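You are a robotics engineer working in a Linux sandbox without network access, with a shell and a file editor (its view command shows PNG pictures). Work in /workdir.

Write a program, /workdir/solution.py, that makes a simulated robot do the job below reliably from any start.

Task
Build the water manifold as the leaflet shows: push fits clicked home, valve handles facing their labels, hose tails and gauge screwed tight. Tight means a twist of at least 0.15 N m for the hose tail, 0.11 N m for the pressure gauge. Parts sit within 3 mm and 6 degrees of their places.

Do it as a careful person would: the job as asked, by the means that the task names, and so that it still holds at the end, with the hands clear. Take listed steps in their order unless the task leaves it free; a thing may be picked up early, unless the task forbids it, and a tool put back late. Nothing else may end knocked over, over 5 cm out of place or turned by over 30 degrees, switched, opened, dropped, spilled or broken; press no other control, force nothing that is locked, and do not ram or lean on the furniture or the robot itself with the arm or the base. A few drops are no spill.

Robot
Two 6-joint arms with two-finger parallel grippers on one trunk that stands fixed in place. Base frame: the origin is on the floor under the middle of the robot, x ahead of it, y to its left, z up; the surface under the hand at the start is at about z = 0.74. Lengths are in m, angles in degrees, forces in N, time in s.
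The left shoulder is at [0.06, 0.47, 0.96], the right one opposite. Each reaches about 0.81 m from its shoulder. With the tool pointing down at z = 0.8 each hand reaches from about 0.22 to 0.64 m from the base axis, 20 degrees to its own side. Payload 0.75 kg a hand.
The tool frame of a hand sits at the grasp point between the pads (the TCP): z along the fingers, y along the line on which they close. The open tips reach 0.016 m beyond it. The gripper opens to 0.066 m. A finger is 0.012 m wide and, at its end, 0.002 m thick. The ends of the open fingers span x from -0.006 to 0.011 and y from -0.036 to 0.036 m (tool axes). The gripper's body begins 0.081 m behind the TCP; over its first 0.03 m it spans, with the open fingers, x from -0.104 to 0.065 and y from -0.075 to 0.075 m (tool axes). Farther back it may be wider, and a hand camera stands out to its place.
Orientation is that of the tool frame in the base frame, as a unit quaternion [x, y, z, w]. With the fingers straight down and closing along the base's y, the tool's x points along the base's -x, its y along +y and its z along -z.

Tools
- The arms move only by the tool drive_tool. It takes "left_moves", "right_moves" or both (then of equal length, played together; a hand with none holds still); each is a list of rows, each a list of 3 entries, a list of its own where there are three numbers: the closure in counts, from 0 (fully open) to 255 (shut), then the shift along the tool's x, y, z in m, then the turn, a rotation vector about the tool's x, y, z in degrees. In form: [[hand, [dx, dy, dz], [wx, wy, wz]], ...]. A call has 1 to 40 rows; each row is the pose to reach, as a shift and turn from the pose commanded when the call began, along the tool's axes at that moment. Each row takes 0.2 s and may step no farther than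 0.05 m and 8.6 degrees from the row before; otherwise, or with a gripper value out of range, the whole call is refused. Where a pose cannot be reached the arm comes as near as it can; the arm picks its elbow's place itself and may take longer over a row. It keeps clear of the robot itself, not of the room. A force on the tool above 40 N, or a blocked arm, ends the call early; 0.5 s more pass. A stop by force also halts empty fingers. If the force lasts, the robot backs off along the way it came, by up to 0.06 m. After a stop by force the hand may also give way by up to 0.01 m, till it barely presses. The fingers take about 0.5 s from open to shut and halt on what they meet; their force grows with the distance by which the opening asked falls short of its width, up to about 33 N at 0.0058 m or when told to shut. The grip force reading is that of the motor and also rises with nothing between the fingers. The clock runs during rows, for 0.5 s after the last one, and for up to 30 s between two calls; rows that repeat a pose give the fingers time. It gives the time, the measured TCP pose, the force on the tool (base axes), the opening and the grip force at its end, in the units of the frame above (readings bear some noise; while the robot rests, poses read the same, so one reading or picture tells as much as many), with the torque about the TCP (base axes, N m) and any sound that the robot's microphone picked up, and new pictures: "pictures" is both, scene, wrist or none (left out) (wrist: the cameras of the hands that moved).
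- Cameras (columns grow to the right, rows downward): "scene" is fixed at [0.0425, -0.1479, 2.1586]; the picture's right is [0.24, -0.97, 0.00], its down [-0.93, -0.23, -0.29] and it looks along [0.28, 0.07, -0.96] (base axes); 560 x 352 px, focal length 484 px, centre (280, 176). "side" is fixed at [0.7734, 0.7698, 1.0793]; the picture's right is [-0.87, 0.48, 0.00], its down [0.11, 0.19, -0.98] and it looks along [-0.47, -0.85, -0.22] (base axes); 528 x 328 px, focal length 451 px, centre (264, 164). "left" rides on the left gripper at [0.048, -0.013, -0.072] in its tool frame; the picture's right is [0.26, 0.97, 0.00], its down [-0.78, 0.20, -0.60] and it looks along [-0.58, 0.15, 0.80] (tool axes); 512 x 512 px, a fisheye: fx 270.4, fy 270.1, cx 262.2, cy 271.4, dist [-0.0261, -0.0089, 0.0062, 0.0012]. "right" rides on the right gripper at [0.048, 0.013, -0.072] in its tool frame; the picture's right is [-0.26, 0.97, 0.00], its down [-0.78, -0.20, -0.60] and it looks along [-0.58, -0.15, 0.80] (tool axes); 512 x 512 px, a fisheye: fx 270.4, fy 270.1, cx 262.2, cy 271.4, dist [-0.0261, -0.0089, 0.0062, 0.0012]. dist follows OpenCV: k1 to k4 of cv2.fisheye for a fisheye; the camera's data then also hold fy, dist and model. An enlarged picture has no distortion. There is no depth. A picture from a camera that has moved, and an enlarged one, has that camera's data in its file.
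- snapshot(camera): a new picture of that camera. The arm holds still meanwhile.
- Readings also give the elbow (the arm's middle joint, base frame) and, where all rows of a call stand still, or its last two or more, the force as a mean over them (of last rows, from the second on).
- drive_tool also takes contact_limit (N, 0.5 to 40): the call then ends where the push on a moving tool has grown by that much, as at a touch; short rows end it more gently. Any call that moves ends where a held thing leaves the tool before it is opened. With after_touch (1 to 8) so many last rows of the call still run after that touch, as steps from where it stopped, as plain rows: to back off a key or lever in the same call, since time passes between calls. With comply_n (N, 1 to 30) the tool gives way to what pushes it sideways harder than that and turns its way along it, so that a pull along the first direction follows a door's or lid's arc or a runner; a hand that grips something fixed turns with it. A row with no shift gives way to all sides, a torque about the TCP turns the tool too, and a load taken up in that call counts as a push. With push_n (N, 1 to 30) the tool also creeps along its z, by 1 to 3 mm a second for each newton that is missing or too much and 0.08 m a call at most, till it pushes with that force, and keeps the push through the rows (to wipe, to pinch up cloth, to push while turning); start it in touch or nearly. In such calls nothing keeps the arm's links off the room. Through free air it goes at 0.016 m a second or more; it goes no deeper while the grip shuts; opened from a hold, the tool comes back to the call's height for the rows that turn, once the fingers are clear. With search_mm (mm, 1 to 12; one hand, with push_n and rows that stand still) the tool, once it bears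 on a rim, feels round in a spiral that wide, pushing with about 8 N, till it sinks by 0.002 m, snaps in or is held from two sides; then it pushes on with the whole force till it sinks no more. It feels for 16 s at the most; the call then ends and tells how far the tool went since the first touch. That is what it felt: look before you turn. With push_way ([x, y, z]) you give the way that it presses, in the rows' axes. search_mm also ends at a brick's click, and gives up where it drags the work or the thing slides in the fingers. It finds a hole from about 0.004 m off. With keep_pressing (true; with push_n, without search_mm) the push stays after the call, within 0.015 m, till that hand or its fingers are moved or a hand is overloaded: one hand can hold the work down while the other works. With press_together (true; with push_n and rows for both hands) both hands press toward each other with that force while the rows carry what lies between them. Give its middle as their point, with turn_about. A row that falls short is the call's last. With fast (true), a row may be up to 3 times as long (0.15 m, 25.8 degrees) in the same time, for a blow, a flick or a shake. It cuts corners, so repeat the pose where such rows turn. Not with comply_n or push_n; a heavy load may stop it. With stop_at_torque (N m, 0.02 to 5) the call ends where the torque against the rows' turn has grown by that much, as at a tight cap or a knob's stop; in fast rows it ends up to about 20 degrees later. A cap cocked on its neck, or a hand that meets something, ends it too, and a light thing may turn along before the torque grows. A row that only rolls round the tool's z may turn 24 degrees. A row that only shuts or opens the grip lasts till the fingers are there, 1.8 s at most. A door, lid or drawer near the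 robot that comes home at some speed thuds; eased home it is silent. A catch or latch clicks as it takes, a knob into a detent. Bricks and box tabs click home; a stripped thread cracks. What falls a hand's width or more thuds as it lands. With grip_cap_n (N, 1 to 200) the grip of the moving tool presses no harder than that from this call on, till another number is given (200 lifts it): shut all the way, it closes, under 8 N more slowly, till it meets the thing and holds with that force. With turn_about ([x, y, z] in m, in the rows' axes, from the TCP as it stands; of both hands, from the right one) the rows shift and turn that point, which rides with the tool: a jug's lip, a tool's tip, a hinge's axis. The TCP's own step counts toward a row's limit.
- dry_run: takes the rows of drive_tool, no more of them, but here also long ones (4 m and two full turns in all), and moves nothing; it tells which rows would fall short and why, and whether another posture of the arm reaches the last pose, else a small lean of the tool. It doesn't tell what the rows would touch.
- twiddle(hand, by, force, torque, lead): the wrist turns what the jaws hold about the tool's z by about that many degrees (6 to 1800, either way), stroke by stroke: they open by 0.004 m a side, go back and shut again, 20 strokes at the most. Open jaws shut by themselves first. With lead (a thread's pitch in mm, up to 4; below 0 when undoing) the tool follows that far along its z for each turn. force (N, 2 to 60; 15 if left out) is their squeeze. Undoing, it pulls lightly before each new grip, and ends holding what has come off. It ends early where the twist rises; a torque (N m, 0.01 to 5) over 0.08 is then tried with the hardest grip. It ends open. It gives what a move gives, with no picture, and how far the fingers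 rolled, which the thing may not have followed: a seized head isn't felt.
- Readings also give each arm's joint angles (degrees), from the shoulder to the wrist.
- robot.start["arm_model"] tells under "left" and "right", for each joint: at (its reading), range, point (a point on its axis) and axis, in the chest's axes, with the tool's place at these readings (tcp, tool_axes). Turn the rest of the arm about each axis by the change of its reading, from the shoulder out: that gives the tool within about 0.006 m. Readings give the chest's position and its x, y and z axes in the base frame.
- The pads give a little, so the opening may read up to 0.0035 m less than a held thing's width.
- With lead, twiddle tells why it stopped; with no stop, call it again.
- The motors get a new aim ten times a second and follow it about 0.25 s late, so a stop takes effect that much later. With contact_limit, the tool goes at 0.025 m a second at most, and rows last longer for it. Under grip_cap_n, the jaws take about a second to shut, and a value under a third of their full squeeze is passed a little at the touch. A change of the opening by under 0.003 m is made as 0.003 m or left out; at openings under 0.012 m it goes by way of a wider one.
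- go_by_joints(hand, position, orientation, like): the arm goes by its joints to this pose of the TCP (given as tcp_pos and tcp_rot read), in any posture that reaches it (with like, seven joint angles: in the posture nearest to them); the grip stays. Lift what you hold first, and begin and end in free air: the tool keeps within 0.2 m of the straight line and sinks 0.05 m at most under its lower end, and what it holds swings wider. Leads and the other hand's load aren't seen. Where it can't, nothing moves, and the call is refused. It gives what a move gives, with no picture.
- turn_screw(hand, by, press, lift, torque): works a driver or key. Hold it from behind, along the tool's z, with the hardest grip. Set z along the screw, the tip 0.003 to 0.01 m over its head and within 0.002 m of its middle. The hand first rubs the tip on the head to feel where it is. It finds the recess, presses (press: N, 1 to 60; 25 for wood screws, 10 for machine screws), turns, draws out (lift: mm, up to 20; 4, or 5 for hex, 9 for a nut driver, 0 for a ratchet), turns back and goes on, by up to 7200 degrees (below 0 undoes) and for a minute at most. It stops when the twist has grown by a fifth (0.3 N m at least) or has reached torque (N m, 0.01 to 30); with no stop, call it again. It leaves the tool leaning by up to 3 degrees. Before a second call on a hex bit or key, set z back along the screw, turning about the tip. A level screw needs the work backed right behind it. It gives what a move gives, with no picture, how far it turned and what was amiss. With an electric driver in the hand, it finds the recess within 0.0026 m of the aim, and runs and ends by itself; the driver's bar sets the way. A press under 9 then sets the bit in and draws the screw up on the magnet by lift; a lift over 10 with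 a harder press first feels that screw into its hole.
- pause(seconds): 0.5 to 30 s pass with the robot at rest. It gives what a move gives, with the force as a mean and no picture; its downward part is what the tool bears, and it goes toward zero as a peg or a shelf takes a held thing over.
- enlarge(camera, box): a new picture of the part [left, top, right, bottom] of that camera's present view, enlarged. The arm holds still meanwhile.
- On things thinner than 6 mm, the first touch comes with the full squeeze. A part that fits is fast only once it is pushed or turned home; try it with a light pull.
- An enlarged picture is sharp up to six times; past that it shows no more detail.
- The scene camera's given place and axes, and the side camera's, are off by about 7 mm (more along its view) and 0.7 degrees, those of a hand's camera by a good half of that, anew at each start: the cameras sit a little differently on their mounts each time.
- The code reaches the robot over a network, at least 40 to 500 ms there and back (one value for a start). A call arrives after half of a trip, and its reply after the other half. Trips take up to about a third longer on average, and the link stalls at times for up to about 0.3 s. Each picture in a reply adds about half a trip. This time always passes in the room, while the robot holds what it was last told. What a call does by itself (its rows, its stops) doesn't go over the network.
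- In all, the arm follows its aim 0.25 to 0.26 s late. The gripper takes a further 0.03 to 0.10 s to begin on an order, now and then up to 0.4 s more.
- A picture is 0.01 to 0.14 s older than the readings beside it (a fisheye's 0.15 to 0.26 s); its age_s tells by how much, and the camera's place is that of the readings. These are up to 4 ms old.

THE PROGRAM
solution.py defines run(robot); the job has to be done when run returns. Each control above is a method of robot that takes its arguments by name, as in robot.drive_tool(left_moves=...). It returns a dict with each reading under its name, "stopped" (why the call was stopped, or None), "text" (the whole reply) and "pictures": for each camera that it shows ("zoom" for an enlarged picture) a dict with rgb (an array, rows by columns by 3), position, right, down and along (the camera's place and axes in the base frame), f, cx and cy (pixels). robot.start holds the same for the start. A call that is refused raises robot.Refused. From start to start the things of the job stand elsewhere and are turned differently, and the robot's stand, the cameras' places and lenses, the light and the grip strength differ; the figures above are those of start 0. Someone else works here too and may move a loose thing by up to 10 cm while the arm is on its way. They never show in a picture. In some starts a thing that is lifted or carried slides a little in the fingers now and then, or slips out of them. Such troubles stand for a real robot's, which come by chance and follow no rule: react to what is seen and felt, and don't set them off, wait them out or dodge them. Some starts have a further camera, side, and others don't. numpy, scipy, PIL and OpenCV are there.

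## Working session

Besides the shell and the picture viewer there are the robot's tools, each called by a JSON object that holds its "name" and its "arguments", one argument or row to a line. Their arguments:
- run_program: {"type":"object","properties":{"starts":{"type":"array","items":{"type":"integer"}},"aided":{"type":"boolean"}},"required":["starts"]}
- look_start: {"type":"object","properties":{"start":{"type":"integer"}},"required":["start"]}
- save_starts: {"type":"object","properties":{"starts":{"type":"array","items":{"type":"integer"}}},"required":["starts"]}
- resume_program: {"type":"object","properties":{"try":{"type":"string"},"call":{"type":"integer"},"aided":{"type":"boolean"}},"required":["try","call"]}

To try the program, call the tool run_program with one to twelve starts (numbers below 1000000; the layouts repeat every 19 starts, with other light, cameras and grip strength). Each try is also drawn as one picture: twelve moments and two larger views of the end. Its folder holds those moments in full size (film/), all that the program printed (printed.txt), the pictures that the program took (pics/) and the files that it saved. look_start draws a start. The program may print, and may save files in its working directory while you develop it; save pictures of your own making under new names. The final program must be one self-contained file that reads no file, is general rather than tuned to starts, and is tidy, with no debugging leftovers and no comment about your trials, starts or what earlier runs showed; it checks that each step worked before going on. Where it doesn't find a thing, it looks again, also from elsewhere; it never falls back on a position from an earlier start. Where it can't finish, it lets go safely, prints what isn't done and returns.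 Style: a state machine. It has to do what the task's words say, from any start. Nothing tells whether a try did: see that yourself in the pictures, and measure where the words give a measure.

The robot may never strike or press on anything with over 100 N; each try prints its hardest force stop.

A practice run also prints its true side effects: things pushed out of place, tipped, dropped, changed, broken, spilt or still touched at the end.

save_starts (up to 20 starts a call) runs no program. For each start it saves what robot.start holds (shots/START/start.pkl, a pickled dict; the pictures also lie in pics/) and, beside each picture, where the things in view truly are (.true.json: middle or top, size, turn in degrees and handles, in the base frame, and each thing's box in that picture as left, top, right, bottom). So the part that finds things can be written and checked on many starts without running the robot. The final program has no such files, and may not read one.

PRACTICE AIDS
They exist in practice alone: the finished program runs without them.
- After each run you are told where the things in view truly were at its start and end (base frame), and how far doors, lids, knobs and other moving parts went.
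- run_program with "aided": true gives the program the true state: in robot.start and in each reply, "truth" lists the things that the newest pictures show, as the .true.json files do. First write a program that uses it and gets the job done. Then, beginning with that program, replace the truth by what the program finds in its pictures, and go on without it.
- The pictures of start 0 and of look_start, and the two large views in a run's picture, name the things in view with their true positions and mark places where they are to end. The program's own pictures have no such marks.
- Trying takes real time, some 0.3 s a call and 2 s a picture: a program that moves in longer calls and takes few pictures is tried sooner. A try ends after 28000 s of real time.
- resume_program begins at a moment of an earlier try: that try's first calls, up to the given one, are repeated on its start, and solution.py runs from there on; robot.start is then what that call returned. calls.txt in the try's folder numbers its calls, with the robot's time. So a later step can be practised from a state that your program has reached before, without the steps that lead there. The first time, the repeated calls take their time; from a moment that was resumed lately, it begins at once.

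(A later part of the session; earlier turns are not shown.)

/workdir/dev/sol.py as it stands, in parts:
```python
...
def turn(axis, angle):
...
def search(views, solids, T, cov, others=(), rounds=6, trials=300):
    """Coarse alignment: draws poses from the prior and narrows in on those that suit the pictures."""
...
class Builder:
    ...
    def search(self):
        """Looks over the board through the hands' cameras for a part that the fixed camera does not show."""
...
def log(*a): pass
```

{"name": "run_program", "arguments": {
  "starts": [3042,3045,3046,3048,3052,3055,3058,3040,3050,3053,3057,3041],
  "aided": true
}}

```text
start 3042: the program ran to its end; ended at 1450 s after 892 calls; force stops 0; side effects: none; picture: runs/032_start3042/film.png
truly, at the start (base frame, m): strainer washer middle [0.593, -0.269, 0.761], turned 94.0 degrees; strainer washer middle [0.418, -0.4, 0.761], turned 114.0 degrees; strainer washer middle [0.354, -0.437, 0.761], turned 116.0 degrees; short riser pipe middle [0.564, 0.342, 0.764], turned 43.0 degrees; red valve middle [0.48, 0.325, 0.768], turned 5.0 degrees; hose tail middle [0.292, -0.121, 0.767], turned 136.0 degrees; medium riser pipe middle [0.477, 0.178, 0.788], turned 72.0 degrees; blue valve middle [0.357, 0.311, 0.768], turned 154.0 degrees; hose tail middle [0.383, -0.172, 0.767], turned -39.0 degrees; long riser pipe middle [0.361, -0.038, 0.765], turned 177.0 degrees; yellow valve middle [0.315, 0.223, 0.768], turned 5.0 degrees; hose tail middle [0.357, -0.223, 0.767], turned 119.0 degrees; gauge adaptor middle [0.392, -0.326, 0.774], turned -15.0 degrees; pressure gauge middle [0.649, -0.301, 0.758], turned -126.0 degrees; manifold pipe middle [0.465, -0.04, 0.786], turned -90.0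 degrees; manifold work board middle [0.445, -0.04, 0.752], turned -90.0 degrees
truly, at the end (base frame, m): strainer washer middle [0.476, 0.089, 0.901], turned 146.0 degrees; strainer washer middle [0.476, 0.004, 0.918], turned 45.0 degrees; strainer washer middle [0.476, -0.082, 0.936], turned 30.0 degrees; short riser pipe middle [0.477, 0.089, 0.829], turned 166.0 degrees; red valve middle [0.468, 0.089, 0.87], turned -90.0 degrees; hose tail middle [0.476, 0.004, 0.934], turned 38.0 degrees; medium riser pipe middle [0.477, 0.004, 0.838], turned 141.0 degrees; blue valve middle [0.468, 0.004, 0.887], turned -90.0 degrees; hose tail middle [0.477, -0.081, 0.952], turned 45.0 degrees; long riser pipe middle [0.477, -0.081, 0.847], turned 149.0 degrees; yellow valve middle [0.468, -0.082, 0.905], turned -89.0 degrees; hose tail middle [0.477, 0.089, 0.917], turned 140.0 degrees; gauge adaptor middle [0.476, -0.166, 0.824], turned -58.0 degrees; pressure gauge middle [0.476, -0.166, 0.857], turned 136.0 degrees
The manifold is built.

start 3045: the program ran to its end; ended at 1439 s after 851 calls; force stops 0; side effects: none; picture: runs/032_start3045/film.png
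truly, at the start (base frame, m): strainer washer middle [0.36, -0.023, 0.761], turned -58.0 degrees; strainer washer middle [0.335, -0.075, 0.761], turned -127.0 degrees; strainer washer middle [0.335, -0.261, 0.761], turned 11.0 degrees; short riser pipe middle [0.293, 0.152, 0.764], turned 22.0 degrees; red valve middle [0.324, 0.372, 0.768], turned 31.0 degrees; hose tail middle [0.321, -0.177, 0.767], turned 17.0 degrees; medium riser pipe middle [0.371, 0.068, 0.764], turned -108.0 degrees; blue valve middle [0.346, 0.276, 0.768], turned -180.0 degrees; hose tail middle [0.289, -0.033, 0.767], turned -42.0 degrees; long riser pipe middle [0.556, 0.441, 0.764], turned -4.0 degrees; yellow valve middle [0.586, 0.189, 0.768], turned -100.0 degrees; hose tail middle [0.295, 0.025, 0.767], turned -92.0 degrees; gauge adaptor middle [0.386, -0.305, 0.769], turned -87.0 degrees; pressure gauge middle [0.478, -0.228, 0.771], turned 80.0 degrees; manifold pipe middle [0.465, 0.06, 0.786], turned -90.0 degrees; manifold work board middle [0.445, 0.06, 0.752], turned -90.0 degrees
truly, at the end (base frame, m): strainer washer middle [0.476, 0.187, 0.901], turned -41.0 degrees; strainer washer middle [0.477, 0.104, 0.918], turned -139.0 degrees; strainer washer middle [0.476, 0.018, 0.936], turned -11.0 degrees; short riser pipe middle [0.477, 0.188, 0.829], turned 74.0 degrees; red valve middle [0.468, 0.188, 0.871], turned -90.0 degrees; hose tail middle [0.476, 0.187, 0.917], turned 162.0 degrees; medium riser pipe middle [0.477, 0.103, 0.838], turned -164.0 degrees; blue valve middle [0.468, 0.103, 0.887], turned -91.0 degrees; hose tail middle [0.477, 0.103, 0.934], turned -78.0 degrees; long riser pipe middle [0.477, 0.018, 0.847], turned -166.0 degrees; yellow valve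 middle [0.468, 0.018, 0.905], turned -90.0 degrees; hose tail middle [0.476, 0.018, 0.952], turned 129.0 degrees; gauge adaptor middle [0.476, -0.067, 0.824], turned 112.0 degrees; pressure gauge middle [0.476, -0.066, 0.856], turned 41.0 degrees
The manifold is built.

start 3046: the program ran to its end; ended at 1451 s after 877 calls; force stops 0; side effects: none; picture: runs/032_start3046/film.png
truly, at the start (base frame, m): strainer washer middle [0.446, -0.309, 0.749], turned -172.0 degrees; strainer washer middle [0.42, -0.007, 0.761], turned 112.0 degrees; strainer washer middle [0.403, -0.052, 0.761], turned -9.0 degrees; short riser pipe middle [0.45, 0.492, 0.764], turned 27.0 degrees; red valve middle [0.546, 0.508, 0.768], turned 16.0 degrees; hose tail middle [0.412, 0.313, 0.767], turned -101.0 degrees; medium riser pipe middle [0.57, 0.424, 0.765], turned -98.0 degrees; blue valve middle [0.367, 0.261, 0.768], turned 117.0 degrees; hose tail middle [0.352, 0.347, 0.767], turned -130.0 degrees; long riser pipe middle [0.634, 0.492, 0.764], turned -176.0 degrees; yellow valve middle [0.623, 0.296, 0.768], turned 48.0 degrees; hose tail middle [0.357, 0.021, 0.767], turned 121.0 degrees; gauge adaptor middle [0.607, -0.063, 0.769], turned 138.0 degrees; pressure gauge middle [0.589, -0.198, 0.77], turned 37.0 degrees; manifold pipe middle [0.515, 0.11, 0.786], turned -90.0 degrees; manifold work board middle [0.495, 0.11, 0.752], turned -90.0 degrees
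truly, at the end (base frame, m): strainer washer middle [0.526, 0.068, 0.936], turned -39.0 degrees; strainer washer middle [0.527, 0.237, 0.901], turned 140.0 degrees; strainer washer middle [0.527, 0.153, 0.918], turned -19.0 degrees; short riser pipe middle [0.527, 0.237, 0.829], turned 90.0 degrees; red valve middle [0.518, 0.237, 0.87], turned -90.0 degrees; hose tail middle [0.526, 0.152, 0.934], turned 116.0 degrees; medium riser pipe middle [0.527, 0.152, 0.838], turned 168.0 degrees; blue valve middle [0.518, 0.152, 0.887], turned -90.0 degrees; hose tail middle [0.527, 0.237, 0.917], turned 75.0 degrees; long riser pipe middle [0.526, 0.067, 0.847], turned 165.0 degrees; yellow valve middle [0.518, 0.067, 0.905], turned -89.0 degrees; hose tail middle [0.526, 0.068, 0.952], turned -177.0 degrees; gauge adaptor middle [0.526, -0.018, 0.824], turned 154.0 degrees; pressure gauge middle [0.526, -0.017, 0.856], turned -67.0 degrees
The manifold is built.

start 3048: the program ran to its end; ended at 1879 s after 856 calls; force stops 0; side effects: none; picture: runs/032_start3048/film.png
truly, at the start (base frame, m): strainer washer middle [0.572, -0.154, 0.761], turned -112.0 degrees; strainer washer middle [0.29, -0.2, 0.761], turned 153.0 degrees; strainer washer middle [0.271, -0.12, 0.75], turned -146.0 degrees; short riser pipe middle [0.605, 0.258, 0.764], turned -32.0 degrees; red valve middle [0.328, 0.19, 0.768], turned 10.0 degrees; hose tail middle [0.288, 0.06, 0.767], turned -101.0 degrees; medium riser pipe middle [0.577, 0.093, 0.765], turned -47.0 degrees; blue valve middle [0.318, 0.319, 0.768], turned -22.0 degrees; hose tail middle [0.29, -0.038, 0.767], turned 169.0 degrees; long riser pipe middle [0.632, 0.176, 0.76], turned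 -149.0 degrees; yellow valve middle [0.473, 0.422, 0.761], turned 102.0 degrees; hose tail middle [0.358, -0.288, 0.767], turned 44.0 degrees; gauge adaptor middle [0.358, -0.193, 0.769], turned 105.0 degrees; pressure gauge middle [0.573, -0.305, 0.77], turned 109.0 degrees; manifold pipe middle [0.465, 0.01, 0.786], turned -90.0 degrees; manifold work board middle [0.445, 0.01, 0.752], turned -90.0 degrees
truly, at the end (base frame, m): strainer washer middle [0.478, 0.137, 0.901], turned -137.0 degrees; strainer washer middle [0.477, 0.053, 0.918], turned 23.0 degrees; strainer washer middle [0.477, -0.033, 0.936], turned 25.0 degrees; short riser pipe middle [0.478, 0.137, 0.829], turned -140.0 degrees; red valve middle [0.469, 0.138, 0.87], turned -92.0 degrees; hose tail middle [0.477, 0.052, 0.934], turned 155.0 degrees; medium riser pipe middle [0.477, 0.052, 0.838], turned -144.0 degrees; blue valve middle [0.469, 0.052, 0.887], turned -89.0 degrees; hose tail middle [0.477, -0.033, 0.952], turned 66.0 degrees; long riser pipe middle [0.477, -0.033, 0.847], turned -47.0 degrees; yellow valve middle [0.469, -0.033, 0.905], turned -90.0 degrees; hose tail middle [0.478, 0.137, 0.917], turned 52.0 degrees; gauge adaptor middle [0.477, -0.118, 0.824], turned -137.0 degrees; pressure gauge middle [0.477, -0.117, 0.856], turned 111.0 degrees
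hose tail on the blue valve: the hose tail is not where it was seen
The manifold is built.

start 3052: the program ran to its end; ended at 1658 s after 1000 calls; force stops 0; side effects: none; picture: runs/032_start3052/film.png
truly, at the start (base frame, m): strainer washer middle [0.347, -0.22, 0.761], turned -10.0 degrees; strainer washer middle [0.363, -0.41, 0.761], turned 9.0 degrees; strainer washer middle [0.363, -0.164, 0.761], turned -48.0 degrees; short riser pipe middle [0.39, 0.099, 0.765], turned -123.0 degrees; red valve middle [0.612, 0.247, 0.768], turned 49.0 degrees; hose tail middle [0.329, 0.22, 0.761], turned 140.0 degrees; medium riser pipe middle [0.384, 0.276, 0.765], turned 46.0 degrees; blue valve middle [0.634, 0.037, 0.768], turned -160.0 degrees; hose tail middle [0.307, -0.103, 0.755], turned -153.0 degrees; long riser pipe middle [0.575, 0.369, 0.753], turned -121.0 degrees; yellow valve middle [0.314, 0.101, 0.761], turned -176.0 degrees; hose tail middle [0.345, -0.269, 0.767], turned 151.0 degrees; gauge adaptor middle [0.644, -0.305, 0.769], turned -93.0 degrees; pressure gauge middle [0.649, -0.352, 0.77], turned 94.0 degrees; manifold pipe middle [0.515, -0.09, 0.786], turned -90.0 degrees; manifold work board middle [0.495, -0.09, 0.752], turned -90.0 degrees
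truly, at the end (base frame, m): strainer washer middle [0.527, -0.047, 0.918], turned 22.0 degrees; strainer washer middle [0.527, -0.133, 0.936], turned -58.0 degrees; strainer washer middle [0.526, 0.038, 0.901], turned -8.0 degrees; short riser pipe middle [0.527, 0.038, 0.829], turned 177.0 degrees; red valve middle [0.518, 0.038, 0.87], turned -92.0 degrees; hose tail middle [0.526, 0.038, 0.917], turned 140.0 degrees; medium riser pipe middle [0.527, -0.047, 0.838], turned 160.0 degrees; blue valve middle [0.518, -0.047, 0.887], turned -90.0 degrees; hose tail middle [0.527, -0.047, 0.934], turned 164.0 degrees; long riser pipe middle [0.526, -0.132, 0.847], turned -108.0 degrees; yellow valve middle [0.518, -0.132, 0.905], turned -89.0 degrees; hose tail middle [0.526, -0.132, 0.952], turned 126.0 degrees; gauge adaptor middle [0.526, -0.217, 0.824], turned 139.0 degrees; pressure gauge middle [0.526, -0.217, 0.857], turned 58.0 degrees
hose tail on the blue valve: the hose tail is not where it was seen
The manifold is built.

start 3055: the program ran to its end; ended at 1713 s after 972 calls; force stops 0; side effects: none; picture: runs/032_start3055/film.png
truly, at the start (base frame, m): strainer washer middle [0.361, -0.12, 0.761], turned 179.0 degrees; strainer washer middle [0.364, -0.176, 0.761], turned 30.0 degrees; strainer washer middle [0.449, -0.21, 0.762], turned -8.0 degrees; short riser pipe middle [0.368, 0.338, 0.765], turned -142.0 degrees; red valve middle [0.611, 0.376, 0.768], turned 140.0 degrees; hose tail middle [0.343, 0.008, 0.767], turned -159.0 degrees; medium riser pipe middle [0.407, 0.187, 0.765], turned 166.0 degrees; blue valve middle [0.317, 0.163, 0.765], turned -173.0 degrees; hose tail middle [0.625, 0.114, 0.767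], turned -28.0 degrees; long riser pipe middle [0.627, 0.18, 0.764], turned 65.0 degrees; yellow valve middle [0.438, 0.41, 0.767], turned 127.0 degrees; hose tail middle [0.389, -0.303, 0.767], turned 74.0 degrees; gauge adaptor middle [0.46, -0.31, 0.774], turned -90.0 degrees; pressure gauge middle [0.481, -0.374, 0.77], turned 59.0 degrees; manifold pipe middle [0.515, 0.01, 0.786], turned -90.0 degrees; manifold work board middle [0.495, 0.01, 0.752], turned -90.0 degrees
truly, at the end (base frame, m): strainer washer middle [0.527, 0.137, 0.901], turned 177.0 degrees; strainer washer middle [0.528, 0.053, 0.918], turned 30.0 degrees; strainer washer middle [0.525, -0.032, 0.936], turned -136.0 degrees; short riser pipe middle [0.527, 0.138, 0.829], turned 56.0 degrees; red valve middle [0.519, 0.138, 0.871], turned -90.0 degrees; hose tail middle [0.526, -0.032, 0.952], turned -138.0 degrees; medium riser pipe middle [0.527, 0.053, 0.838], turned 172.0 degrees; blue valve middle [0.519, 0.053, 0.887], turned -90.0 degrees; hose tail middle [0.528, 0.138, 0.917], turned -124.0 degrees; long riser pipe middle [0.527, -0.032, 0.847], turned 155.0 degrees; yellow valve middle [0.518, -0.032, 0.906], turned -89.0 degrees; hose tail middle [0.527, 0.053, 0.934], turned 107.0 degrees; gauge adaptor middle [0.527, -0.117, 0.824], turned -123.0 degrees; pressure gauge middle [0.526, -0.117, 0.856], turned -3.0 degrees
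strainer washer on the yellow valve: the strainer washer is not seen in the hand
The manifold is built.

start 3058: the program ran to its end; ended at 1707 s after 925 calls; force stops 0; side effects: none; picture: runs/032_start3058/film.png
truly, at the start (base frame, m): strainer washer middle [0.367, -0.284, 0.761], turned 28.0 degrees; strainer washer middle [0.321, -0.18, 0.75], turned 136.0 degrees; strainer washer middle [0.377, -0.218, 0.761], turned 33.0 degrees; short riser pipe middle [0.62, 0.351, 0.765], turned 29.0 degrees; red valve middle [0.355, 0.348, 0.768], turned -21.0 degrees; hose tail middle [0.537, 0.379, 0.767], turned -42.0 degrees; medium riser pipe middle [0.472, 0.366, 0.765], turned 1.0 degrees; blue valve middle [0.65, 0.148, 0.768], turned -48.0 degrees; hose tail middle [0.402, 0.165, 0.767], turned -179.0 degrees; long riser pipe middle [0.336, 0.137, 0.764], turned 54.0 degrees; yellow valve middle [0.643, 0.264, 0.772], turned 33.0 degrees; hose tail middle [0.376, -0.032, 0.767], turned -45.0 degrees; gauge adaptor middle [0.388, -0.133, 0.769], turned -169.0 degrees; pressure gauge middle [0.539, -0.354, 0.77], turned -179.0 degrees; manifold pipe middle [0.515, 0.01, 0.786], turned -90.0 degrees; manifold work board middle [0.495, 0.01, 0.752], turned -90.0 degrees
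truly, at the end (base frame, m): strainer washer middle [0.527, 0.052, 0.918], turned 118.0 degrees; strainer washer middle [0.525, -0.033, 0.936], turned 2.0 degrees; strainer washer middle [0.526, 0.136, 0.901], turned 31.0 degrees; short riser pipe middle [0.526, 0.137, 0.829], turned 180.0 degrees; red valve middle [0.518, 0.137, 0.87], turned -90.0 degrees; hose tail middle [0.526, 0.137, 0.917], turned 103.0 degrees; medium riser pipe middle [0.526, 0.052, 0.838], turned 137.0 degrees; blue valve middle [0.518, 0.052, 0.887], turned -89.0 degrees; hose tail middle [0.526, 0.052, 0.934], turned 127.0 degrees; long riser pipe middle [0.526, -0.033, 0.847], turned -158.0 degrees; yellow valve middle [0.518, -0.033, 0.905], turned -89.0 degrees; hose tail middle [0.526, -0.033, 0.952], turned 167.0 degrees; gauge adaptor middle [0.526, -0.118, 0.824], turned -107.0 degrees; pressure gauge middle [0.526, -0.118, 0.856], turned 44.0 degrees
The manifold is built.

start 3040: the program ran to its end; ended at 1522 s after 906 calls; force stops 0; side effects: none; picture: runs/032_start3040/film.png
truly, at the start (base frame, m): strainer washer middle [0.349, -0.437, 0.761], turned 147.0 degrees; strainer washer middle [0.567, -0.247, 0.761], turned 163.0 degrees; strainer washer middle [0.363, -0.345, 0.761], turned -136.0 degrees; short riser pipe middle [0.345, 0.218, 0.765], turned -24.0 degrees; red valve middle [0.58, 0.034, 0.768], turned -67.0 degrees; hose tail middle [0.413, 0.263, 0.767], turned 23.0 degrees; medium riser pipe middle [0.291, 0.173, 0.764], turned -38.0 degrees; blue valve middle [0.395, 0.35, 0.768], turned -115.0 degrees; hose tail middle [0.326, 0.021, 0.767], turned -51.0 degrees; long riser pipe middle [0.591, 0.174, 0.764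], turned -74.0 degrees; yellow valve middle [0.358, 0.105, 0.768], turned -17.0 degrees; hose tail middle [0.31, -0.339, 0.767], turned 97.0 degrees; gauge adaptor middle [0.37, -0.223, 0.769], turned 29.0 degrees; pressure gauge middle [0.642, -0.31, 0.758], turned 144.0 degrees; manifold pipe middle [0.465, -0.04, 0.786], turned -90.0 degrees; manifold work board middle [0.445, -0.04, 0.752], turned -90.0 degrees
truly, at the end (base frame, m): strainer washer middle [0.477, -0.082, 0.936], turned 59.0 degrees; strainer washer middle [0.476, 0.089, 0.901], turned 123.0 degrees; strainer washer middle [0.477, 0.003, 0.918], turned 95.0 degrees; short riser pipe middle [0.477, 0.088, 0.829], turned 177.0 degrees; red valve middle [0.468, 0.088, 0.871], turned -90.0 degrees; hose tail middle [0.477, 0.003, 0.934], turned 82.0 degrees; medium riser pipe middle [0.477, 0.003, 0.838], turned -161.0 degrees; blue valve middle [0.468, 0.003, 0.887], turned -91.0 degrees; hose tail middle [0.476, -0.082, 0.952], turned 103.0 degrees; long riser pipe middle [0.477, -0.082, 0.847], turned -180.0 degrees; yellow valve middle [0.468, -0.082, 0.905], turned -89.0 degrees; hose tail middle [0.477, 0.088, 0.917], turned 121.0 degrees; gauge adaptor middle [0.476, -0.167, 0.824], turned -179.0 degrees; pressure gauge middle [0.476, -0.167, 0.856], turned 103.0 degrees
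The manifold is built.

start 3050: the program ran to its end; ended at 1799 s after 950 calls; force stops 0; side effects: none; picture: runs/032_start3050/film.png
truly, at the start (base frame, m): strainer washer middle [0.431, -0.152, 0.761], turned -169.0 degrees; strainer washer middle [0.402, -0.203, 0.761], turned -42.0 degrees; strainer washer middle [0.41, -0.293, 0.761], turned -140.0 degrees; short riser pipe middle [0.425, 0.191, 0.765], turned 81.0 degrees; red valve middle [0.391, 0.479, 0.765], turned 83.0 degrees; hose tail middle [0.305, 0.106, 0.755], turned 172.0 degrees; medium riser pipe middle [0.507, 0.558, 0.753], turned 75.0 degrees; blue valve middle [0.345, 0.352, 0.768], turned 56.0 degrees; hose tail middle [0.326, -0.081, 0.761], turned -149.0 degrees; long riser pipe middle [0.384, 0.248, 0.765], turned 69.0 degrees; yellow valve middle [0.615, 0.176, 0.768], turned -76.0 degrees; hose tail middle [0.368, 0.194, 0.767], turned 36.0 degrees; gauge adaptor middle [0.46, -0.26, 0.774], turned -90.0 degrees; pressure gauge middle [0.503, -0.334, 0.77], turned 0.0 degrees; manifold pipe middle [0.515, 0.06, 0.786], turned -90.0 degrees; manifold work board middle [0.495, 0.06, 0.752], turned -90.0 degrees
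truly, at the end (base frame, m): strainer washer middle [0.526, 0.019, 0.936], turned 11.0 degrees; strainer washer middle [0.526, 0.104, 0.918], turned 139.0 degrees; short riser pipe middle [0.526, 0.188, 0.829], turned -174.0 degrees; red valve middle [0.518, 0.188, 0.87], turned -90.0 degrees; hose tail middle [0.526, 0.188, 0.917], turned 69.0 degrees; medium riser pipe middle [0.526, 0.103, 0.838], turned -88.0 degrees; blue valve middle [0.518, 0.103, 0.887], turned -90.0 degrees; hose tail middle [0.526, 0.018, 0.952], turned 152.0 degrees; long riser pipe middle [0.526, 0.018, 0.847], turned 136.0 degrees; yellow valve middle [0.518, 0.018, 0.905], turned -91.0 degrees; hose tail middle [0.526, 0.103, 0.934], turned 78.0 degrees; gauge adaptor middle [0.526, -0.067, 0.824], turned -134.0 degrees; pressure gauge middle [0.526, -0.067, 0.856], turned 177.0 degrees
strainer washer on the red valve: it does not sit in its place
The manifold is built.

start 3053: the program ran to its end; ended at 1662 s after 967 calls; force stops 0; side effects: none; picture: runs/032_start3053/film.png
truly, at the start (base frame, m): strainer washer middle [0.411, -0.163, 0.761], turned -179.0 degrees; strainer washer middle [0.398, -0.351, 0.761], turned 53.0 degrees; strainer washer middle [0.669, -0.157, 0.751], turned -106.0 degrees; short riser pipe middle [0.342, -0.017, 0.764], turned -107.0 degrees; red valve middle [0.588, 0.404, 0.768], turned 151.0 degrees; hose tail middle [0.699, 0.186, 0.755], turned -101.0 degrees; medium riser pipe middle [0.347, 0.086, 0.764], turned -84.0 degrees; blue valve middle [0.483, 0.402, 0.768], turned 156.0 degrees; hose tail middle [0.368, 0.122, 0.767], turned -105.0 degrees; long riser pipe middle [0.398, 0.217, 0.765],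 turned 18.0 degrees; yellow valve middle [0.427, 0.29, 0.772], turned 116.0 degrees; hose tail middle [0.596, -0.196, 0.767], turned -143.0 degrees; gauge adaptor middle [0.337, -0.141, 0.768], turned 9.0 degrees; pressure gauge middle [0.505, -0.386, 0.77], turned -42.0 degrees; manifold pipe middle [0.515, 0.01, 0.786], turned -90.0 degrees; manifold work board middle [0.495, 0.01, 0.752], turned -90.0 degrees
truly, at the end (base frame, m): strainer washer middle [0.526, 0.053, 0.918], turned -28.0 degrees; strainer washer middle [0.527, -0.032, 0.936], turned -179.0 degrees; short riser pipe middle [0.527, 0.138, 0.829], turned -170.0 degrees; red valve middle [0.518, 0.138, 0.871], turned -90.0 degrees; hose tail middle [0.526, 0.139, 0.917], turned -106.0 degrees; medium riser pipe middle [0.527, 0.053, 0.838], turned -165.0 degrees; blue valve middle [0.518, 0.053, 0.887], turned -90.0 degrees; hose tail middle [0.526, 0.053, 0.934], turned 93.0 degrees; long riser pipe middle [0.526, -0.032, 0.847], turned -137.0 degrees; yellow valve middle [0.518, -0.032, 0.905], turned -91.0 degrees; hose tail middle [0.526, -0.032, 0.952], turned 111.0 degrees; gauge adaptor middle [0.526, -0.117, 0.824], turned -129.0 degrees; pressure gauge middle [0.526, -0.116, 0.856], turned 123.0 degrees
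strainer washer on the yellow valve: there is no way to take it
The manifold is built.

start 3057: the program ran to its end; ended at 1633 s after 952 calls; force stops 0; side effects: none; picture: runs/032_start3057/film.png
truly, at the start (base frame, m): strainer washer middle [0.393, -0.289, 0.761], turned 130.0 degrees; strainer washer middle [0.502, -0.21, 0.762], turned -55.0 degrees; strainer washer middle [0.415, -0.355, 0.761], turned -172.0 degrees; short riser pipe middle [0.419, 0.015, 0.765], turned -86.0 degrees; red valve middle [0.346, 0.285, 0.768], turned -81.0 degrees; hose tail middle [0.305, -0.189, 0.755], turned -164.0 degrees; medium riser pipe middle [0.65, 0.217, 0.765], turned -13.0 degrees; blue valve middle [0.379, 0.139, 0.768], turned 61.0 degrees; hose tail middle [0.411, -0.119, 0.767], turned 33.0 degrees; long riser pipe middle [0.646, 0.161, 0.764], turned 82.0 degrees; yellow valve middle [0.319, 0.211, 0.761], turned -180.0 degrees; hose tail middle [0.375, -0.055, 0.767], turned 12.0 degrees; gauge adaptor middle [0.642, -0.224, 0.769], turned 172.0 degrees; pressure gauge middle [0.523, -0.366, 0.77], turned 169.0 degrees; manifold pipe middle [0.515, 0.01, 0.786], turned -90.0 degrees; manifold work board middle [0.495, 0.01, 0.752], turned -90.0 degrees
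truly, at the end (base frame, m): strainer washer middle [0.528, 0.051, 0.918], turned 85.0 degrees; strainer washer middle [0.527, -0.033, 0.936], turned -138.0 degrees; strainer washer middle [0.528, 0.136, 0.901], turned -31.0 degrees; short riser pipe middle [0.527, 0.137, 0.829], turned -127.0 degrees; red valve middle [0.519, 0.137, 0.87], turned -90.0 degrees; hose tail middle [0.527, 0.137, 0.917], turned -128.0 degrees; medium riser pipe middle [0.527, 0.052, 0.838], turned -162.0 degrees; blue valve middle [0.519, 0.052, 0.887], turned -90.0 degrees; hose tail middle [0.526, -0.033, 0.952], turned 128.0 degrees; long riser pipe middle [0.527, -0.033, 0.847], turned 165.0 degrees; yellow valve middle [0.518, -0.033, 0.906], turned -89.0 degrees; hose tail middle [0.527, 0.052, 0.934], turned 165.0 degrees; gauge adaptor middle [0.527, -0.118, 0.824], turned -101.0 degrees; pressure gauge middle [0.527, -0.118, 0.856], turned 107.0 degrees
strainer washer on the red valve: the strainer washer is not where it was seen
The manifold is built.

start 3041: the program ran to its end; ended at 1753 s after 1038 calls; force stops 0; side effects: none; picture: runs/032_start3041/film.png
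truly, at the start (base frame, m): strainer washer middle [0.433, -0.122, 0.761], turned 92.0 degrees; strainer washer middle [0.389, -0.156, 0.761], turned -169.0 degrees; strainer washer middle [0.467, -0.354, 0.761], turned -105.0 degrees; short riser pipe middle [0.649, 0.407, 0.764], turned 91.0 degrees; red valve middle [0.566, 0.437, 0.756], turned 80.0 degrees; hose tail middle [0.324, 0.192, 0.759], turned 127.0 degrees; medium riser pipe middle [0.616, 0.349, 0.765], turned 92.0 degrees; blue valve middle [0.654, 0.216, 0.768], turned 66.0 degrees; hose tail middle [0.621, 0.103, 0.767], turned -86.0 degrees; long riser pipe middle [0.387, 0.163, 0.765], turned -128.0 degrees; yellow valve middle [0.415, 0.366, 0.768], turned -126.0 degrees; hose tail middle [0.364, -0.012, 0.767], turned -10.0 degrees; gauge adaptor middle [0.631, -0.204, 0.769], turned -153.0 degrees; pressure gauge middle [0.554, -0.365, 0.77], turned -170.0 degrees; manifold pipe middle [0.515, 0.01, 0.786], turned -90.0 degrees; manifold work board middle [0.495, 0.01, 0.752], turned -90.0 degrees
truly, at the end (base frame, m): strainer washer middle [0.527, 0.138, 0.901], turned 128.0 degrees; strainer washer middle [0.527, 0.053, 0.918], turned -180.0 degrees; strainer washer middle [0.527, -0.033, 0.936], turned -145.0 degrees; short riser pipe middle [0.527, 0.137, 0.829], turned -165.0 degrees; red valve middle [0.519, 0.137, 0.87], turned -90.0 degrees; hose tail middle [0.527, 0.138, 0.917], turned 141.0 degrees; medium riser pipe middle [0.527, 0.052, 0.838], turned -145.0 degrees; blue valve middle [0.518, 0.052, 0.887], turned -90.0 degrees; hose tail middle [0.526, 0.053, 0.934], turned 83.0 degrees; long riser pipe middle [0.526, -0.033, 0.847], turned 139.0 degrees; yellow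 valve middle [0.518, -0.033, 0.906], turned -90.0 degrees; hose tail middle [0.526, -0.033, 0.952], turned 108.0 degrees; gauge adaptor middle [0.526, -0.118, 0.824], turned 119.0 degrees; pressure gauge middle [0.525, -0.117, 0.857], turned 51.0 degrees
hose tail on the red valve: there is no way to take it
The manifold is built.
```

```bash
cd /workdir; for s in 3050 3053; do echo "== $s"; grep -E "washer" runs/032_start$s/log.txt | grep -E "truth|TROUBLE|standing|## (drop_in|look_in|check_fit)" | sed -E 's/np.float64\(([^)]*)\)/\1/g; s/ +/ /g; s/\[ /[/g; s/\. / /g; s/\.\]/]/g' | cut -c1-170 | grep -v "truth total" | tail -22; grep "truth total" runs/032_start$s/log.txt | tail -9 | sed -E 's/ +/ /g; s/\[ /[/g; s/\. / /g; s/\.\]/]/g' | cut -c1-170; done
```

```text
== 3050
 661.5 ## check_fit strainer washer on the blue valve
 661.5 standing strainer washer [0.53] False 0 [-0.3 0 0.8] [1.6 -3.1 -1 ] 4.47
 661.5 truth | washer [12 42 178] y234 t1 | valve [3 41 147] y2 t1 mine [12 42 178]
 667.9 truth | washer [-113 -263 21] y48 t0 mine [-113 -262 22]
 678.8 ## drop_in strainer washer on the yellow valve
 701.9 ## check_fit strainer washer on the yellow valve
 701.9 standing strainer washer [0.83] True 0 [-0.3 0.8 1.7] [0.7 -2.1 -0.1] 5.0
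 701.9 truth | washer [12 -43 196] y103 t0 | valve [4 -44 165] y3 t0 mine [12 -42 196]
 747.7 truth | washer [13 -43 196] y103 t0 | tail [12 -43 218] y-66 t0 | valve [4 -43 165] y3 t0 mine [12 -42 218]
 995.2 truth | washer [12 -41 196] y101 t1 | tail [11 -42 212] y241 t1 | valve [4 -42 165] y-1 t1 mine [12 -42 212]
 998.9 truth | washer [12 -41 196] y101 t1 | tail [11 -42 212] y241 t1 | pipe [12 -43 107] y226 t0 | valve [4 -42 165] y-1 t1 mine [12 -42 166]
1042.6 truth | washer [12 43 178] y232 t1 | valve [4 42 148] y3 t1 | tail [12 42 200] y234 t1 mine [12 42 200]
1243.2 truth | washer [12 44 178] y221 t1 | valve [4 44 148] y-8 t1 | tail [12 44 194] y159 t1 mine [12 42 194]
1248.8 truth | washer [12 44 178] y221 t1 | pipe [12 42 98] y2 t0 | valve [4 44 148] y-8 t1 | tail [12 44 194] y159 t1 mine [12 42 148]
1269.5 truth | washer [12 44 178] y229 t1 | pipe [12 42 98] y2 t0 | valve [4 43 147] y0 t1 | tail [12 43 194] y168 t1 mine [12 42 148]
1312.8 truth | washer [12 127 161] y190 t1 | valve [4 127 130] y2 t1 | tail [12 127 183] y210 t1 mine [12 128 183]
1498.8 truth | washer [11 127 161] y181 t1 | valve [3 128 130] y-7 t1 | tail [11 127 177] y152 t1 mine [12 128 177]
1504.9 truth | washer [11 127 161] y181 t1 | pipe [12 127 89] y-84 t0 | valve [3 128 130] y-7 t1 | tail [11 127 177] y152 t1 mine [12 128 130]
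1524.8 truth | washer [11 127 161] y187 t1 | pipe [12 127 89] y-84 t0 | valve [3 127 130] y0 t1 | tail [11 127 177] y159 t1 mine [12 128 130]
1784.6 truth | washer [11 128 161] y187 t1 | pipe [12 128 89] y-84 t0 | valve [4 128 130] y0 t1 | tail [12 128 177] y159 t1 mine [12 128 130]
1790.0 truth | washer [12 44 178] y229 t0 | pipe [12 43 98] y2 t0 | valve [4 43 147] y0 t0 | tail [12 43 194] y168 t0 mine [12 42 148]
1795.2 truth | washer [12 -41 196] y101 t0 | tail [12 -42 212] y242 t0 | pipe [12 -42 107] y226 t0 | valve [4 -42 165] y-1 t0 mine [12 -42 166]
1445.1 truth total 1110 | washer [11 127 161] y188 t0 | valve [3 127 130] y1 t0 | tail [11 127 177] y180 t0 mine [12 128 177]
1459.0 truth total 1131 | washer [12 127 161] y188 t0 | valve [4 127 130] y0 t0 | tail [12 127 177] y159 t0 mine [12 128 177]
1470.7 truth total 1132 | washer [11 127 161] y186 t1 | valve [3 127 130] y-2 t1 | tail [11 127 177] y157 t1 mine [12 128 177]
1483.0 truth total 1134 | washer [11 127 161] y184 t1 | valve [3 128 130] y-4 t1 | tail [11 127 177] y155 t1 mine [12 128 177]
1495.3 truth total 1137 | washer [11 127 161] y181 t1 | valve [3 128 130] y-7 t1 | tail [11 127 177] y152 t1 mine [12 128 177]
1728.9 truth total 1060 | adaptor [12 -127 84] y-1 t1 | gauge [13 -127 117] y-18 t1 mine [12 -128 117]
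1748.4 truth total 1088 | adaptor [12 -128 84] y-3 t0 | gauge [12 -128 116] y-46 t0 mine [12 -128 116]
1761.6 truth total 1112 | adaptor [12 -128 84] y-21 t1 | gauge [11 -128 117] y-70 t1 mine [12 -128 116]
1774.0 truth total 1135 | adaptor [12 -127 84] y-44 t1 | gauge [12 -127 116] y267 t1 mine [12 -128 116]
== 3053
 566.8 truth | washer [154 -168 11] y-17 t82 mine [154 -167 12]
 585.5 truth | washer [154 -168 11] y-17 t82 mine [153 -167 12]
 594.6 ## drop_in strainer washer on the yellow valve
 615.8 ## check_fit strainer washer on the yellow valve
 615.8 standing strainer washer [0.94] True 0 [-0.2 0.5 1.1] [-0.1 -0.2 -0.1] 5.0
 615.8 truth | washer [11 -43 196] y-87 t1 | valve [3 -43 165] y2 t1 mine [12 -42 196]
 658.7 truth | washer [12 -42 196] y-87 t0 | valve [4 -43 166] y2 t0 | tail [12 -42 218] y251 t0 mine [12 -42 218]
 880.7 truth | washer [12 -42 196] y258 t1 | valve [4 -40 165] y-14 t1 | tail [11 -43 212] y187 t1 mine [12 -42 212]
 886.7 truth | washer [12 -42 196] y258 t1 | pipe [12 -42 107] y-47 t0 | valve [4 -40 165] y-14 t1 | tail [11 -43 212] y187 t1 mine [12 -42 166]
 903.7 truth | washer [12 -42 196] y-89 t1 | pipe [12 -43 107] y-46 t0 | valve [3 -43 165] y0 t1 | tail [11 -43 212] y200 t1 mine [12 -42 166]
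 944.5 truth | washer [11 42 178] y65 t0 | valve [4 42 147] y3 t0 | tail [12 42 200] y235 t0 mine [12 42 200]
1146.9 truth | washer [11 44 178] y49 t1 | valve [4 45 147] y-13 t1 | tail [12 44 194] y170 t1 mine [12 42 194]
1150.1 truth | washer [11 44 178] y49 t1 | pipe [12 43 98] y-75 t0 | valve [4 45 147] y-13 t1 | tail [12 44 194] y170 t1 mine [12 42 148]
1169.0 truth | washer [11 43 178] y62 t0 | pipe [12 43 98] y-75 t0 | valve [4 43 147] y0 t0 | tail [12 42 194] y183 t0 mine [12 42 148]
1173.8 truth | washer [11 43 178] y62 t0 | pipe [12 43 98] y-75 t0 | valve [4 43 147] y0 t0 | tail [12 42 194] y183 t0 mine [12 42 148]
1214.8 truth | washer [11 127 161] y-60 t0 | valve [4 127 130] y2 t0 | tail [12 128 183] y36 t0 mine [12 128 183]
1383.7 truth | washer [11 129 161] y-68 t1 | valve [4 129 131] y-4 t1 | tail [12 130 177] y-20 t1 mine [12 128 177]
1388.4 truth | washer [11 129 161] y-68 t1 | pipe [12 128 89] y-80 t0 | valve [4 129 131] y-4 t1 | tail [12 130 177] y-20 t1 mine [12 128 130]
1406.9 truth | washer [11 129 161] y-64 t1 | pipe [12 128 89] y-80 t0 | valve [4 129 131] y0 t1 | tail [12 130 177] y-16 t1 mine [12 128 130]
1647.4 truth | washer [10 129 161] y-64 t1 | pipe [12 128 89] y-80 t0 | valve [3 128 131] y0 t1 | tail [11 129 177] y-16 t1 mine [12 128 130]
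1652.0 truth | washer [11 43 178] y62 t0 | pipe [12 43 98] y-75 t0 | valve [3 43 147] y0 t0 | tail [11 43 194] y183 t0 mine [12 42 148]
1658.9 truth | washer [12 -42 196] y-89 t0 | pipe [11 -42 107] y-47 t0 | valve [3 -42 165] y-1 t0 | tail [11 -42 212] y201 t0 mine [12 -42 166]
1346.5 truth total 1110 | washer [11 128 161] y-62 t1 | valve [4 128 130] y1 t1 | tail [12 128 177] y5 t1 mine [12 128 177]
1360.4 truth total 1131 | washer [11 129 161] y-63 t1 | valve [4 128 130] y0 t1 | tail [11 129 177] y-16 t1 mine [12 128 177]
1370.5 truth total 1133 | washer [10 129 161] y-66 t1 | valve [4 129 130] y-2 t1 | tail [11 129 177] y-19 t1 mine [12 128 177]
1380.6 truth total 1134 | washer [11 129 161] y-68 t1 | valve [4 129 131] y-4 t1 | tail [12 130 177] y-20 t1 mine [12 128 177]
1585.9 truth total 1053 | adaptor [12 -128 84] y30 t0 | gauge [12 -128 116] y-53 t0 mine [12 -128 117]
1592.5 truth total 1059 | adaptor [12 -128 84] y30 t0 | gauge [12 -128 116] y-60 t0 mine [12 -128 117]
1615.2 truth total 1098 | adaptor [12 -128 84] y9 t0 | gauge [12 -128 116] y261 t0 mine [12 -128 116]
1626.4 truth total 1122 | adaptor [12 -127 84] y-15 t1 | gauge [12 -127 117] y237 t1 mine [12 -128 116]
1637.5 truth total 1146 | adaptor [11 -127 84] y-39 t1 | gauge [11 -126 116] y213 t1 mine [12 -128 116]
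```

```bash
cd /workdir && for d in runs/032_start*; do echo "== $(basename $d)"; awk '/## take_thread/{printf "\n  %s %s: ", $4,$(NF-1)} /  twist /{if($NF>1085||$3=="inf")printf "%s@%s ",$3,$NF} /## turn_valve/{t=1} END{print ""}' $d/log.txt | grep -v "^$"; done
```

```text
== 032_start3040
  hose yellow: -0.026@1110 inf@1131 0.197@1133 0.213@1136 
  hose blue: -0.023@1110 inf@1144 0.145@1146 0.173@1149 0.120@1153 0.143@1159 0.139@1165 0.261@1172 0.191@1180 
  hose red: -0.017@1110 inf@1128 0.166@1130 0.228@1133 0.231@1136 
  pressure pressure: inf@1082 0.280@1106 0.296@1129 
== 032_start3041
  hose yellow: -0.056@1110 inf@1145 0.127@1146 0.191@1149 0.002@1152 inf@1156 0.160@1158 0.089@1163 0.094@1168 0.255@1174 
  hose blue: -0.027@1110 inf@1132 0.192@1134 0.244@1136 
  hose red: 0.040@1110 inf@1131 0.198@1132 0.216@1135 
  pressure pressure: inf@1072 0.259@1095 0.266@1119 
== 032_start3042
  hose yellow: 0.008@1110 inf@1131 0.199@1132 0.247@1134 
  hose blue: 0.022@1110 inf@1127 0.049@1129 inf@1130 0.176@1133 0.234@1135 
  hose red: -0.040@1110 inf@1131 0.226@1133 0.156@1135 0.056@1139 inf@1142 0.091@1145 0.160@1150 0.158@1156 
  pressure pressure: inf@1073 0.293@1096 0.281@1120 
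== 032_start3045
  hose yellow: 0.037@1110 inf@1130 0.187@1133 0.201@1135 
  hose blue: -0.001@1110 inf@1128 0.194@1130 0.095@1132 0.098@1136 0.231@1140 
  hose red: 0.001@1110 inf@1129 0.152@1131 0.166@1134 0.214@1138 0.186@1142 
  pressure pressure: inf@1067 0.196@1091 0.232@1115 
== 032_start3046
  hose yellow: -0.006@1109 inf@1127 0.202@1129 0.197@1132 
  hose blue: -0.022@1110 inf@1128 0.178@1130 0.142@1132 0.240@1135 
  hose red: 0.023@1110 inf@1128 0.229@1130 0.192@1131 
  pressure pressure: inf@1085 0.295@1109 0.251@1133 
== 032_start3048
  hose yellow: 0.021@1110 inf@1134 0.213@1137 0.203@1139 
  hose blue: 0.047@1109 inf@1129 0.206@1132 0.244@1134 
  hose red: 0.024@1110 inf@1132 0.255@1134 0.197@1135 
  pressure pressure: inf@1061 0.311@1109 
== 032_start3050
  hose yellow: -0.041@1110 inf@1125 0.173@1128 0.151@1131 0.242@1135 0.170@1139 
  hose blue: 0.028@1110 inf@1141 0.134@1143 0.265@1146 0.251@1149 
  hose red: -0.013@1110 inf@1131 0.196@1132 0.164@1134 0.220@1137 
  pressure pressure: inf@1088 0.274@1112 0.246@1135 
== 032_start3052
  hose yellow: 0.006@1109 inf@1131 0.025@1132 inf@1133 0.198@1135 0.178@1137 
  hose blue: 0.067@1109 inf@1132 0.157@1135 0.249@1139 0.203@1142 
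  hose red: 0.003@1110 inf@1128 0.183@1130 0.169@1132 0.118@1136 0.243@1140 
  pressure pressure: inf@1078 0.320@1101 0.319@1125 
== 032_start3053
  hose yellow: 0.010@1110 inf@1128 0.138@1130 0.145@1133 0.215@1137 0.225@1141 
  hose blue: -0.022@1110 inf@1129 0.130@1131 0.184@1135 0.144@1138 0.227@1142 
  hose red: 0.015@1110 inf@1131 0.207@1133 0.292@1134 
  pressure pressure: 0.226@1098 0.271@1122 0.221@1146 
== 032_start3055
  hose yellow: 0.035@1110 inf@1137 0.195@1138 0.141@1140 0.215@1143 
  hose blue: -0.052@1110 inf@1127 0.280@1129 0.123@1131 0.220@1134 
  hose red: 0.004@1110 inf@1131 0.155@1133 0.245@1136 0.264@1138 
  pressure pressure: inf@1062 0.234@1086 0.240@1109 
== 032_start3057
  hose yellow: -0.054@1110 inf@1145 0.209@1147 0.122@1150 0.209@1153 
  hose blue: -0.024@1110 inf@1128 0.094@1131 0.141@1135 0.137@1139 0.214@1145 0.215@1150 
  hose red: 0.031@1110 inf@1131 0.248@1132 0.153@1134 0.227@1137 
  pressure pressure: inf@1082 0.216@1105 0.239@1128 
== 032_start3058
  hose yellow: -0.016@1110 inf@1137 0.158@1138 0.188@1141 0.216@1144 
  hose blue: -0.074@1110 inf@1147 0.243@1149 0.185@1152 
  hose red: 0.003@1109 inf@1131 0.190@1133 0.220@1135 
  pressure pressure: inf@1079 0.229@1102 0.231@1125 
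```

```bash
cd /workdir && cat > dev/t65.py <<'E'
import re,glob,sys
rows=[]
for d in sorted(glob.glob('/workdir/runs/03[02]_start*')):
    cur=None
    for l in open(d+'/log.txt'):
        if '## take_thread hose' in l: cur=dict(name=d[-4:]+l.split()[-2][0],s=[],v0=None); rows.append(cur)
        elif '## check_tight' in l: cur=None
        elif cur is not None:
            m=re.search(r'turned (\S+) of (\S+) F(\d+)',l)
            if m: turn=(-float(m[1]),-float(m[2]),int(m[3]))
            m=re.search(r'twist (\S+) idle (\S+)',l)
            if m: tw=float(m[1])
            if 'truth total' in l:
                v=re.search(r'valve \[[^]]*\] y(-?\d+)',l); t=re.search(r'tail \[[^]]*\] y(-?\d+)',l)
                if v and t:
                    if turn[2]<20: cur['v0']=int(v[1])
                    else: cur['s'].append((tw,turn[0],turn[1],int(v[1]),int(t[1])-int(v[1])))
if __name__=='__main__':
  for r in rows:
    print(r['name'],r['v0'],'|',' '.join(f"{tw:.2f}:{v}"+(f"({rel-r['s'][-1][4]})" if rel!=r['s'][-1][4] else '') for tw,a,b,v,rel in r['s']))
E
python dev/t65.py
```

```text
art0y 1 | inf:0(2) 0.23:-1 0.20:-3
art0b -1 | inf:-2 0.19:-4 0.21:-7
art0r 2 | inf:1 0.10:1(-1) 0.13:0 0.15:0 0.17:0
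3040y 2 | inf:0 0.20:-2 0.21:-3
3040b -1 | inf:-2 0.14:-4 0.17:-6(1) 0.12:-7 0.14:-9(1) 0.14:-9 0.26:-10 0.19:-10
3040r 2 | inf:1(1) 0.17:0(1) 0.23:-2 0.23:-5
3041y 0 | inf:-1(1) 0.13:-3 0.19:-3 0.00:-3(1) inf:-5(1) 0.16:-7(1) 0.09:-7(1) 0.09:-8 0.26:-14
3041b 1 | inf:-4 0.19:-6 0.24:-9
3041r 2 | inf:1 0.20:-1 0.22:-5
3042y 1 | inf:0 0.20:-2 0.25:-4
3042b 0 | inf:-2(3) 0.05:-2(1) inf:-2 0.18:-4 0.23:-6
3042r 2 | inf:2 0.23:-1 0.16:-3 0.06:-5 inf:-6 0.09:-7 0.16:-8(1) 0.16:-8
3045y 1 | inf:0 0.19:-3 0.20:-6
3045b 1 | inf:1(1) 0.19:1 0.10:0(1) 0.10:-1(1) 0.23:-1
3045r 2 | inf:2 0.15:-1(1) 0.17:-3 0.21:-8 0.19:-12
3046y -1 | inf:-1(-359) 0.20:-3(-359) 0.20:-3
3046b -1 | inf:-1(2) 0.18:-2 0.14:-4 0.24:-8
3046r 2 | inf:1 0.23:-1 0.19:-3
3048y 1 | inf:0(1) 0.21:-3(1) 0.20:-5
3048b 0 | inf:0 0.21:-1 0.24:-2
3048r 4 | inf:3(3) 0.26:1(3) 0.20:1
3050y 1 | inf:0(1) 0.17:0(1) 0.15:0(1) 0.24:0 0.17:-1
3050b 1 | inf:-1(3) 0.13:-1 0.27:-5 0.25:-8
3050r 1 | inf:0 0.20:-2 0.16:-4 0.22:-7
3052y 2 | inf:2(-1) 0.03:2 inf:1(-1) 0.20:-1(-1) 0.18:-4
3052b -5 | inf:-6(1) 0.16:-6(1) 0.25:-10(1) 0.20:-13
3052r 2 | inf:1(1) 0.18:1(1) 0.17:1(1) 0.12:0 0.24:-2
3053y 0 | inf:0(2) 0.14:-2 0.14:-5 0.21:-10 0.23:-14
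3053b 1 | inf:0 0.13:-3(1) 0.18:-6 0.14:-9 0.23:-13
3053r 1 | inf:0 0.21:-2(-1) 0.29:-4
3055y -1 | inf:-1 0.20:-3 0.14:-3(-1) 0.21:-6
3055b 0 | inf:0 0.28:-2 0.12:-4 0.22:-7
3055r 0 | inf:-1(-1) 0.15:-4(-1) 0.24:-7(-1) 0.26:-11
3057y 1 | inf:1 0.21:0 0.12:1 0.21:1
3057b 0 | inf:-1(1) 0.09:-1(1) 0.14:-1 0.14:-2 0.21:-3(1) 0.21:-4
3057r 1 | inf:0(1) 0.25:-2 0.15:-4 0.23:-7
3058y 0 | inf:-1(-1) 0.16:-4(-1) 0.19:-6(-1) 0.22:-9
3058b 0 | inf:-1(1) 0.24:-4 0.18:-7
3058r 1 | inf:0 0.19:-2 0.22:-4
```

```bash
cd /workdir && cat > dev/t66.py <<'E'
import re,glob,sys,numpy as np
out=[];errs=[]
for d in sorted(glob.glob('/workdir/runs/'+sys.argv[1]+'_start*')):
    last=None; pend=None; L=open(d+'/log.txt').read().splitlines()
    for i,l in enumerate(L):
        m=re.search(r'standing (\w+) valve \[.*?\] (\w+) \S+ \[.*?\] \[(.*?)\]',l)
        if m:
            t=re.search(r'valve \[[^]]*\] y(-?\d+)',L[i+1]); a=float(m[3].split()[-1]); last=(a,int(t[1]) if t else None)
            if t and m[2]=='True': errs.append(a-int(t[1]))
        m=re.search(r'turned (\S+) of (\S+) F2 ',l)
        if m: pend=(last,float(m[1]),float(m[2]),d[-4:],width)
        m=re.search(r'stroke \w+ width (\S+)',l)
        if m: width=m[1]
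        if '## turn_valve' in l and pend: out.append((pend[2],pend[1],last[0]-pend[0][0],last[0],pend[3],pend[4])); pend=None
out.sort(); print(len(out),'measure error',np.mean(errs).round(2),np.std(errs).round(2))
print('; '.join(f'{c:.0f}/{e:.0f}>{g-c:+.1f}' for c,e,g,a,n,w in out))
E
python dev/t66.py 032; grep -h "stroke.*angle" runs/032*/log.txt | awk '{print $5}' | sort | uniq -c; tail -qn1 runs/032*/log.txt
```

```text
79 measure error -26.98 95.06
-110/-109>-0.7; -105/-104>+0.5; -99/-99>+0.7; -99/-98>+1.9; -94/-94>+0.3; -75/-74>-0.5; -45/-44>+1.1; -3/-2>-1.8; -2/-2>+1.4; 2/2>+0.3; 3/2>-1.0; 3/3>+2.5; 3/2>+1.9; 3/3>+2.0; 3/3>+2.4; 4/3>+1.7; 4/4>-0.7; 4/4>+1.6; 4/4>-1.1; 5/4>+1.5; 5/4>-4.0; 5/5>+0.4; 5/5>-0.9; 6/6>+2.3; 6/6>+2.2; 6/6>-2.3; 6/6>+1.8; 7/6>+2.1; 7/7>-0.7; 8/7>+1.7; 8/8>+2.3; 8/8>+2.0; 8/8>+2.1; 9/8>+2.4; 9/8>+2.2; 9/8>+0.0; 10/10>-0.9; 10/10>+0.9; 12/11>+1.9; 12/12>+0.9; 13/13>-2.5; 13/13>+1.2; 14/13>-1.8; 14/14>+0.3; 41/40>-1.6; 45/44>-1.2; 47/46>+0.4; 48/47>-0.3; 50/50>-1.0; 50/50>-0.3; 51/50>-0.1; 52/51>-0.4; 58/58>-2.2; 60/59>-1.2; 60/60>+0.2; 60/60>+0.4; 61/61>-2.6; 61/61>-1.3; 65/64>+0.2; 74/73>-0.3; 75/74>+10.0; 75/74>+0.4; 75/74>-1.0; 75/74>+0.2; 75/74>+0.1; 80/79>-1.6; 80/79>-2.9; 81/80>+0.7; 90/89>+0.0; 110/109>-0.1; 111/110>+0.4; 111/110>+0.0; 111/110>+1.9; 111/110>+0.3; 115/114>+0.2; 116/115>-0.5; 116/116>-0.5; 116/116>+0.2; 116/116>-0.2
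      2 0.0258
     36 0.036000000000000004
     77 0.039
     12 0.042
1522.2 cpu 101 wall 2468
1753.1 cpu 163 wall 2922
1450.0 cpu 108 wall 2331
1439.2 cpu 111 wall 2330
1451.0 cpu 122 wall 2325
1878.9 cpu 135 wall 2743
1798.9 cpu 140 wall 2731
1658.3 cpu 131 wall 2771
1662.4 cpu 124 wall 2603
1712.8 cpu 136 wall 2660
1632.6 cpu 143 wall 2627
1707.2 cpu 140 wall 2757
```

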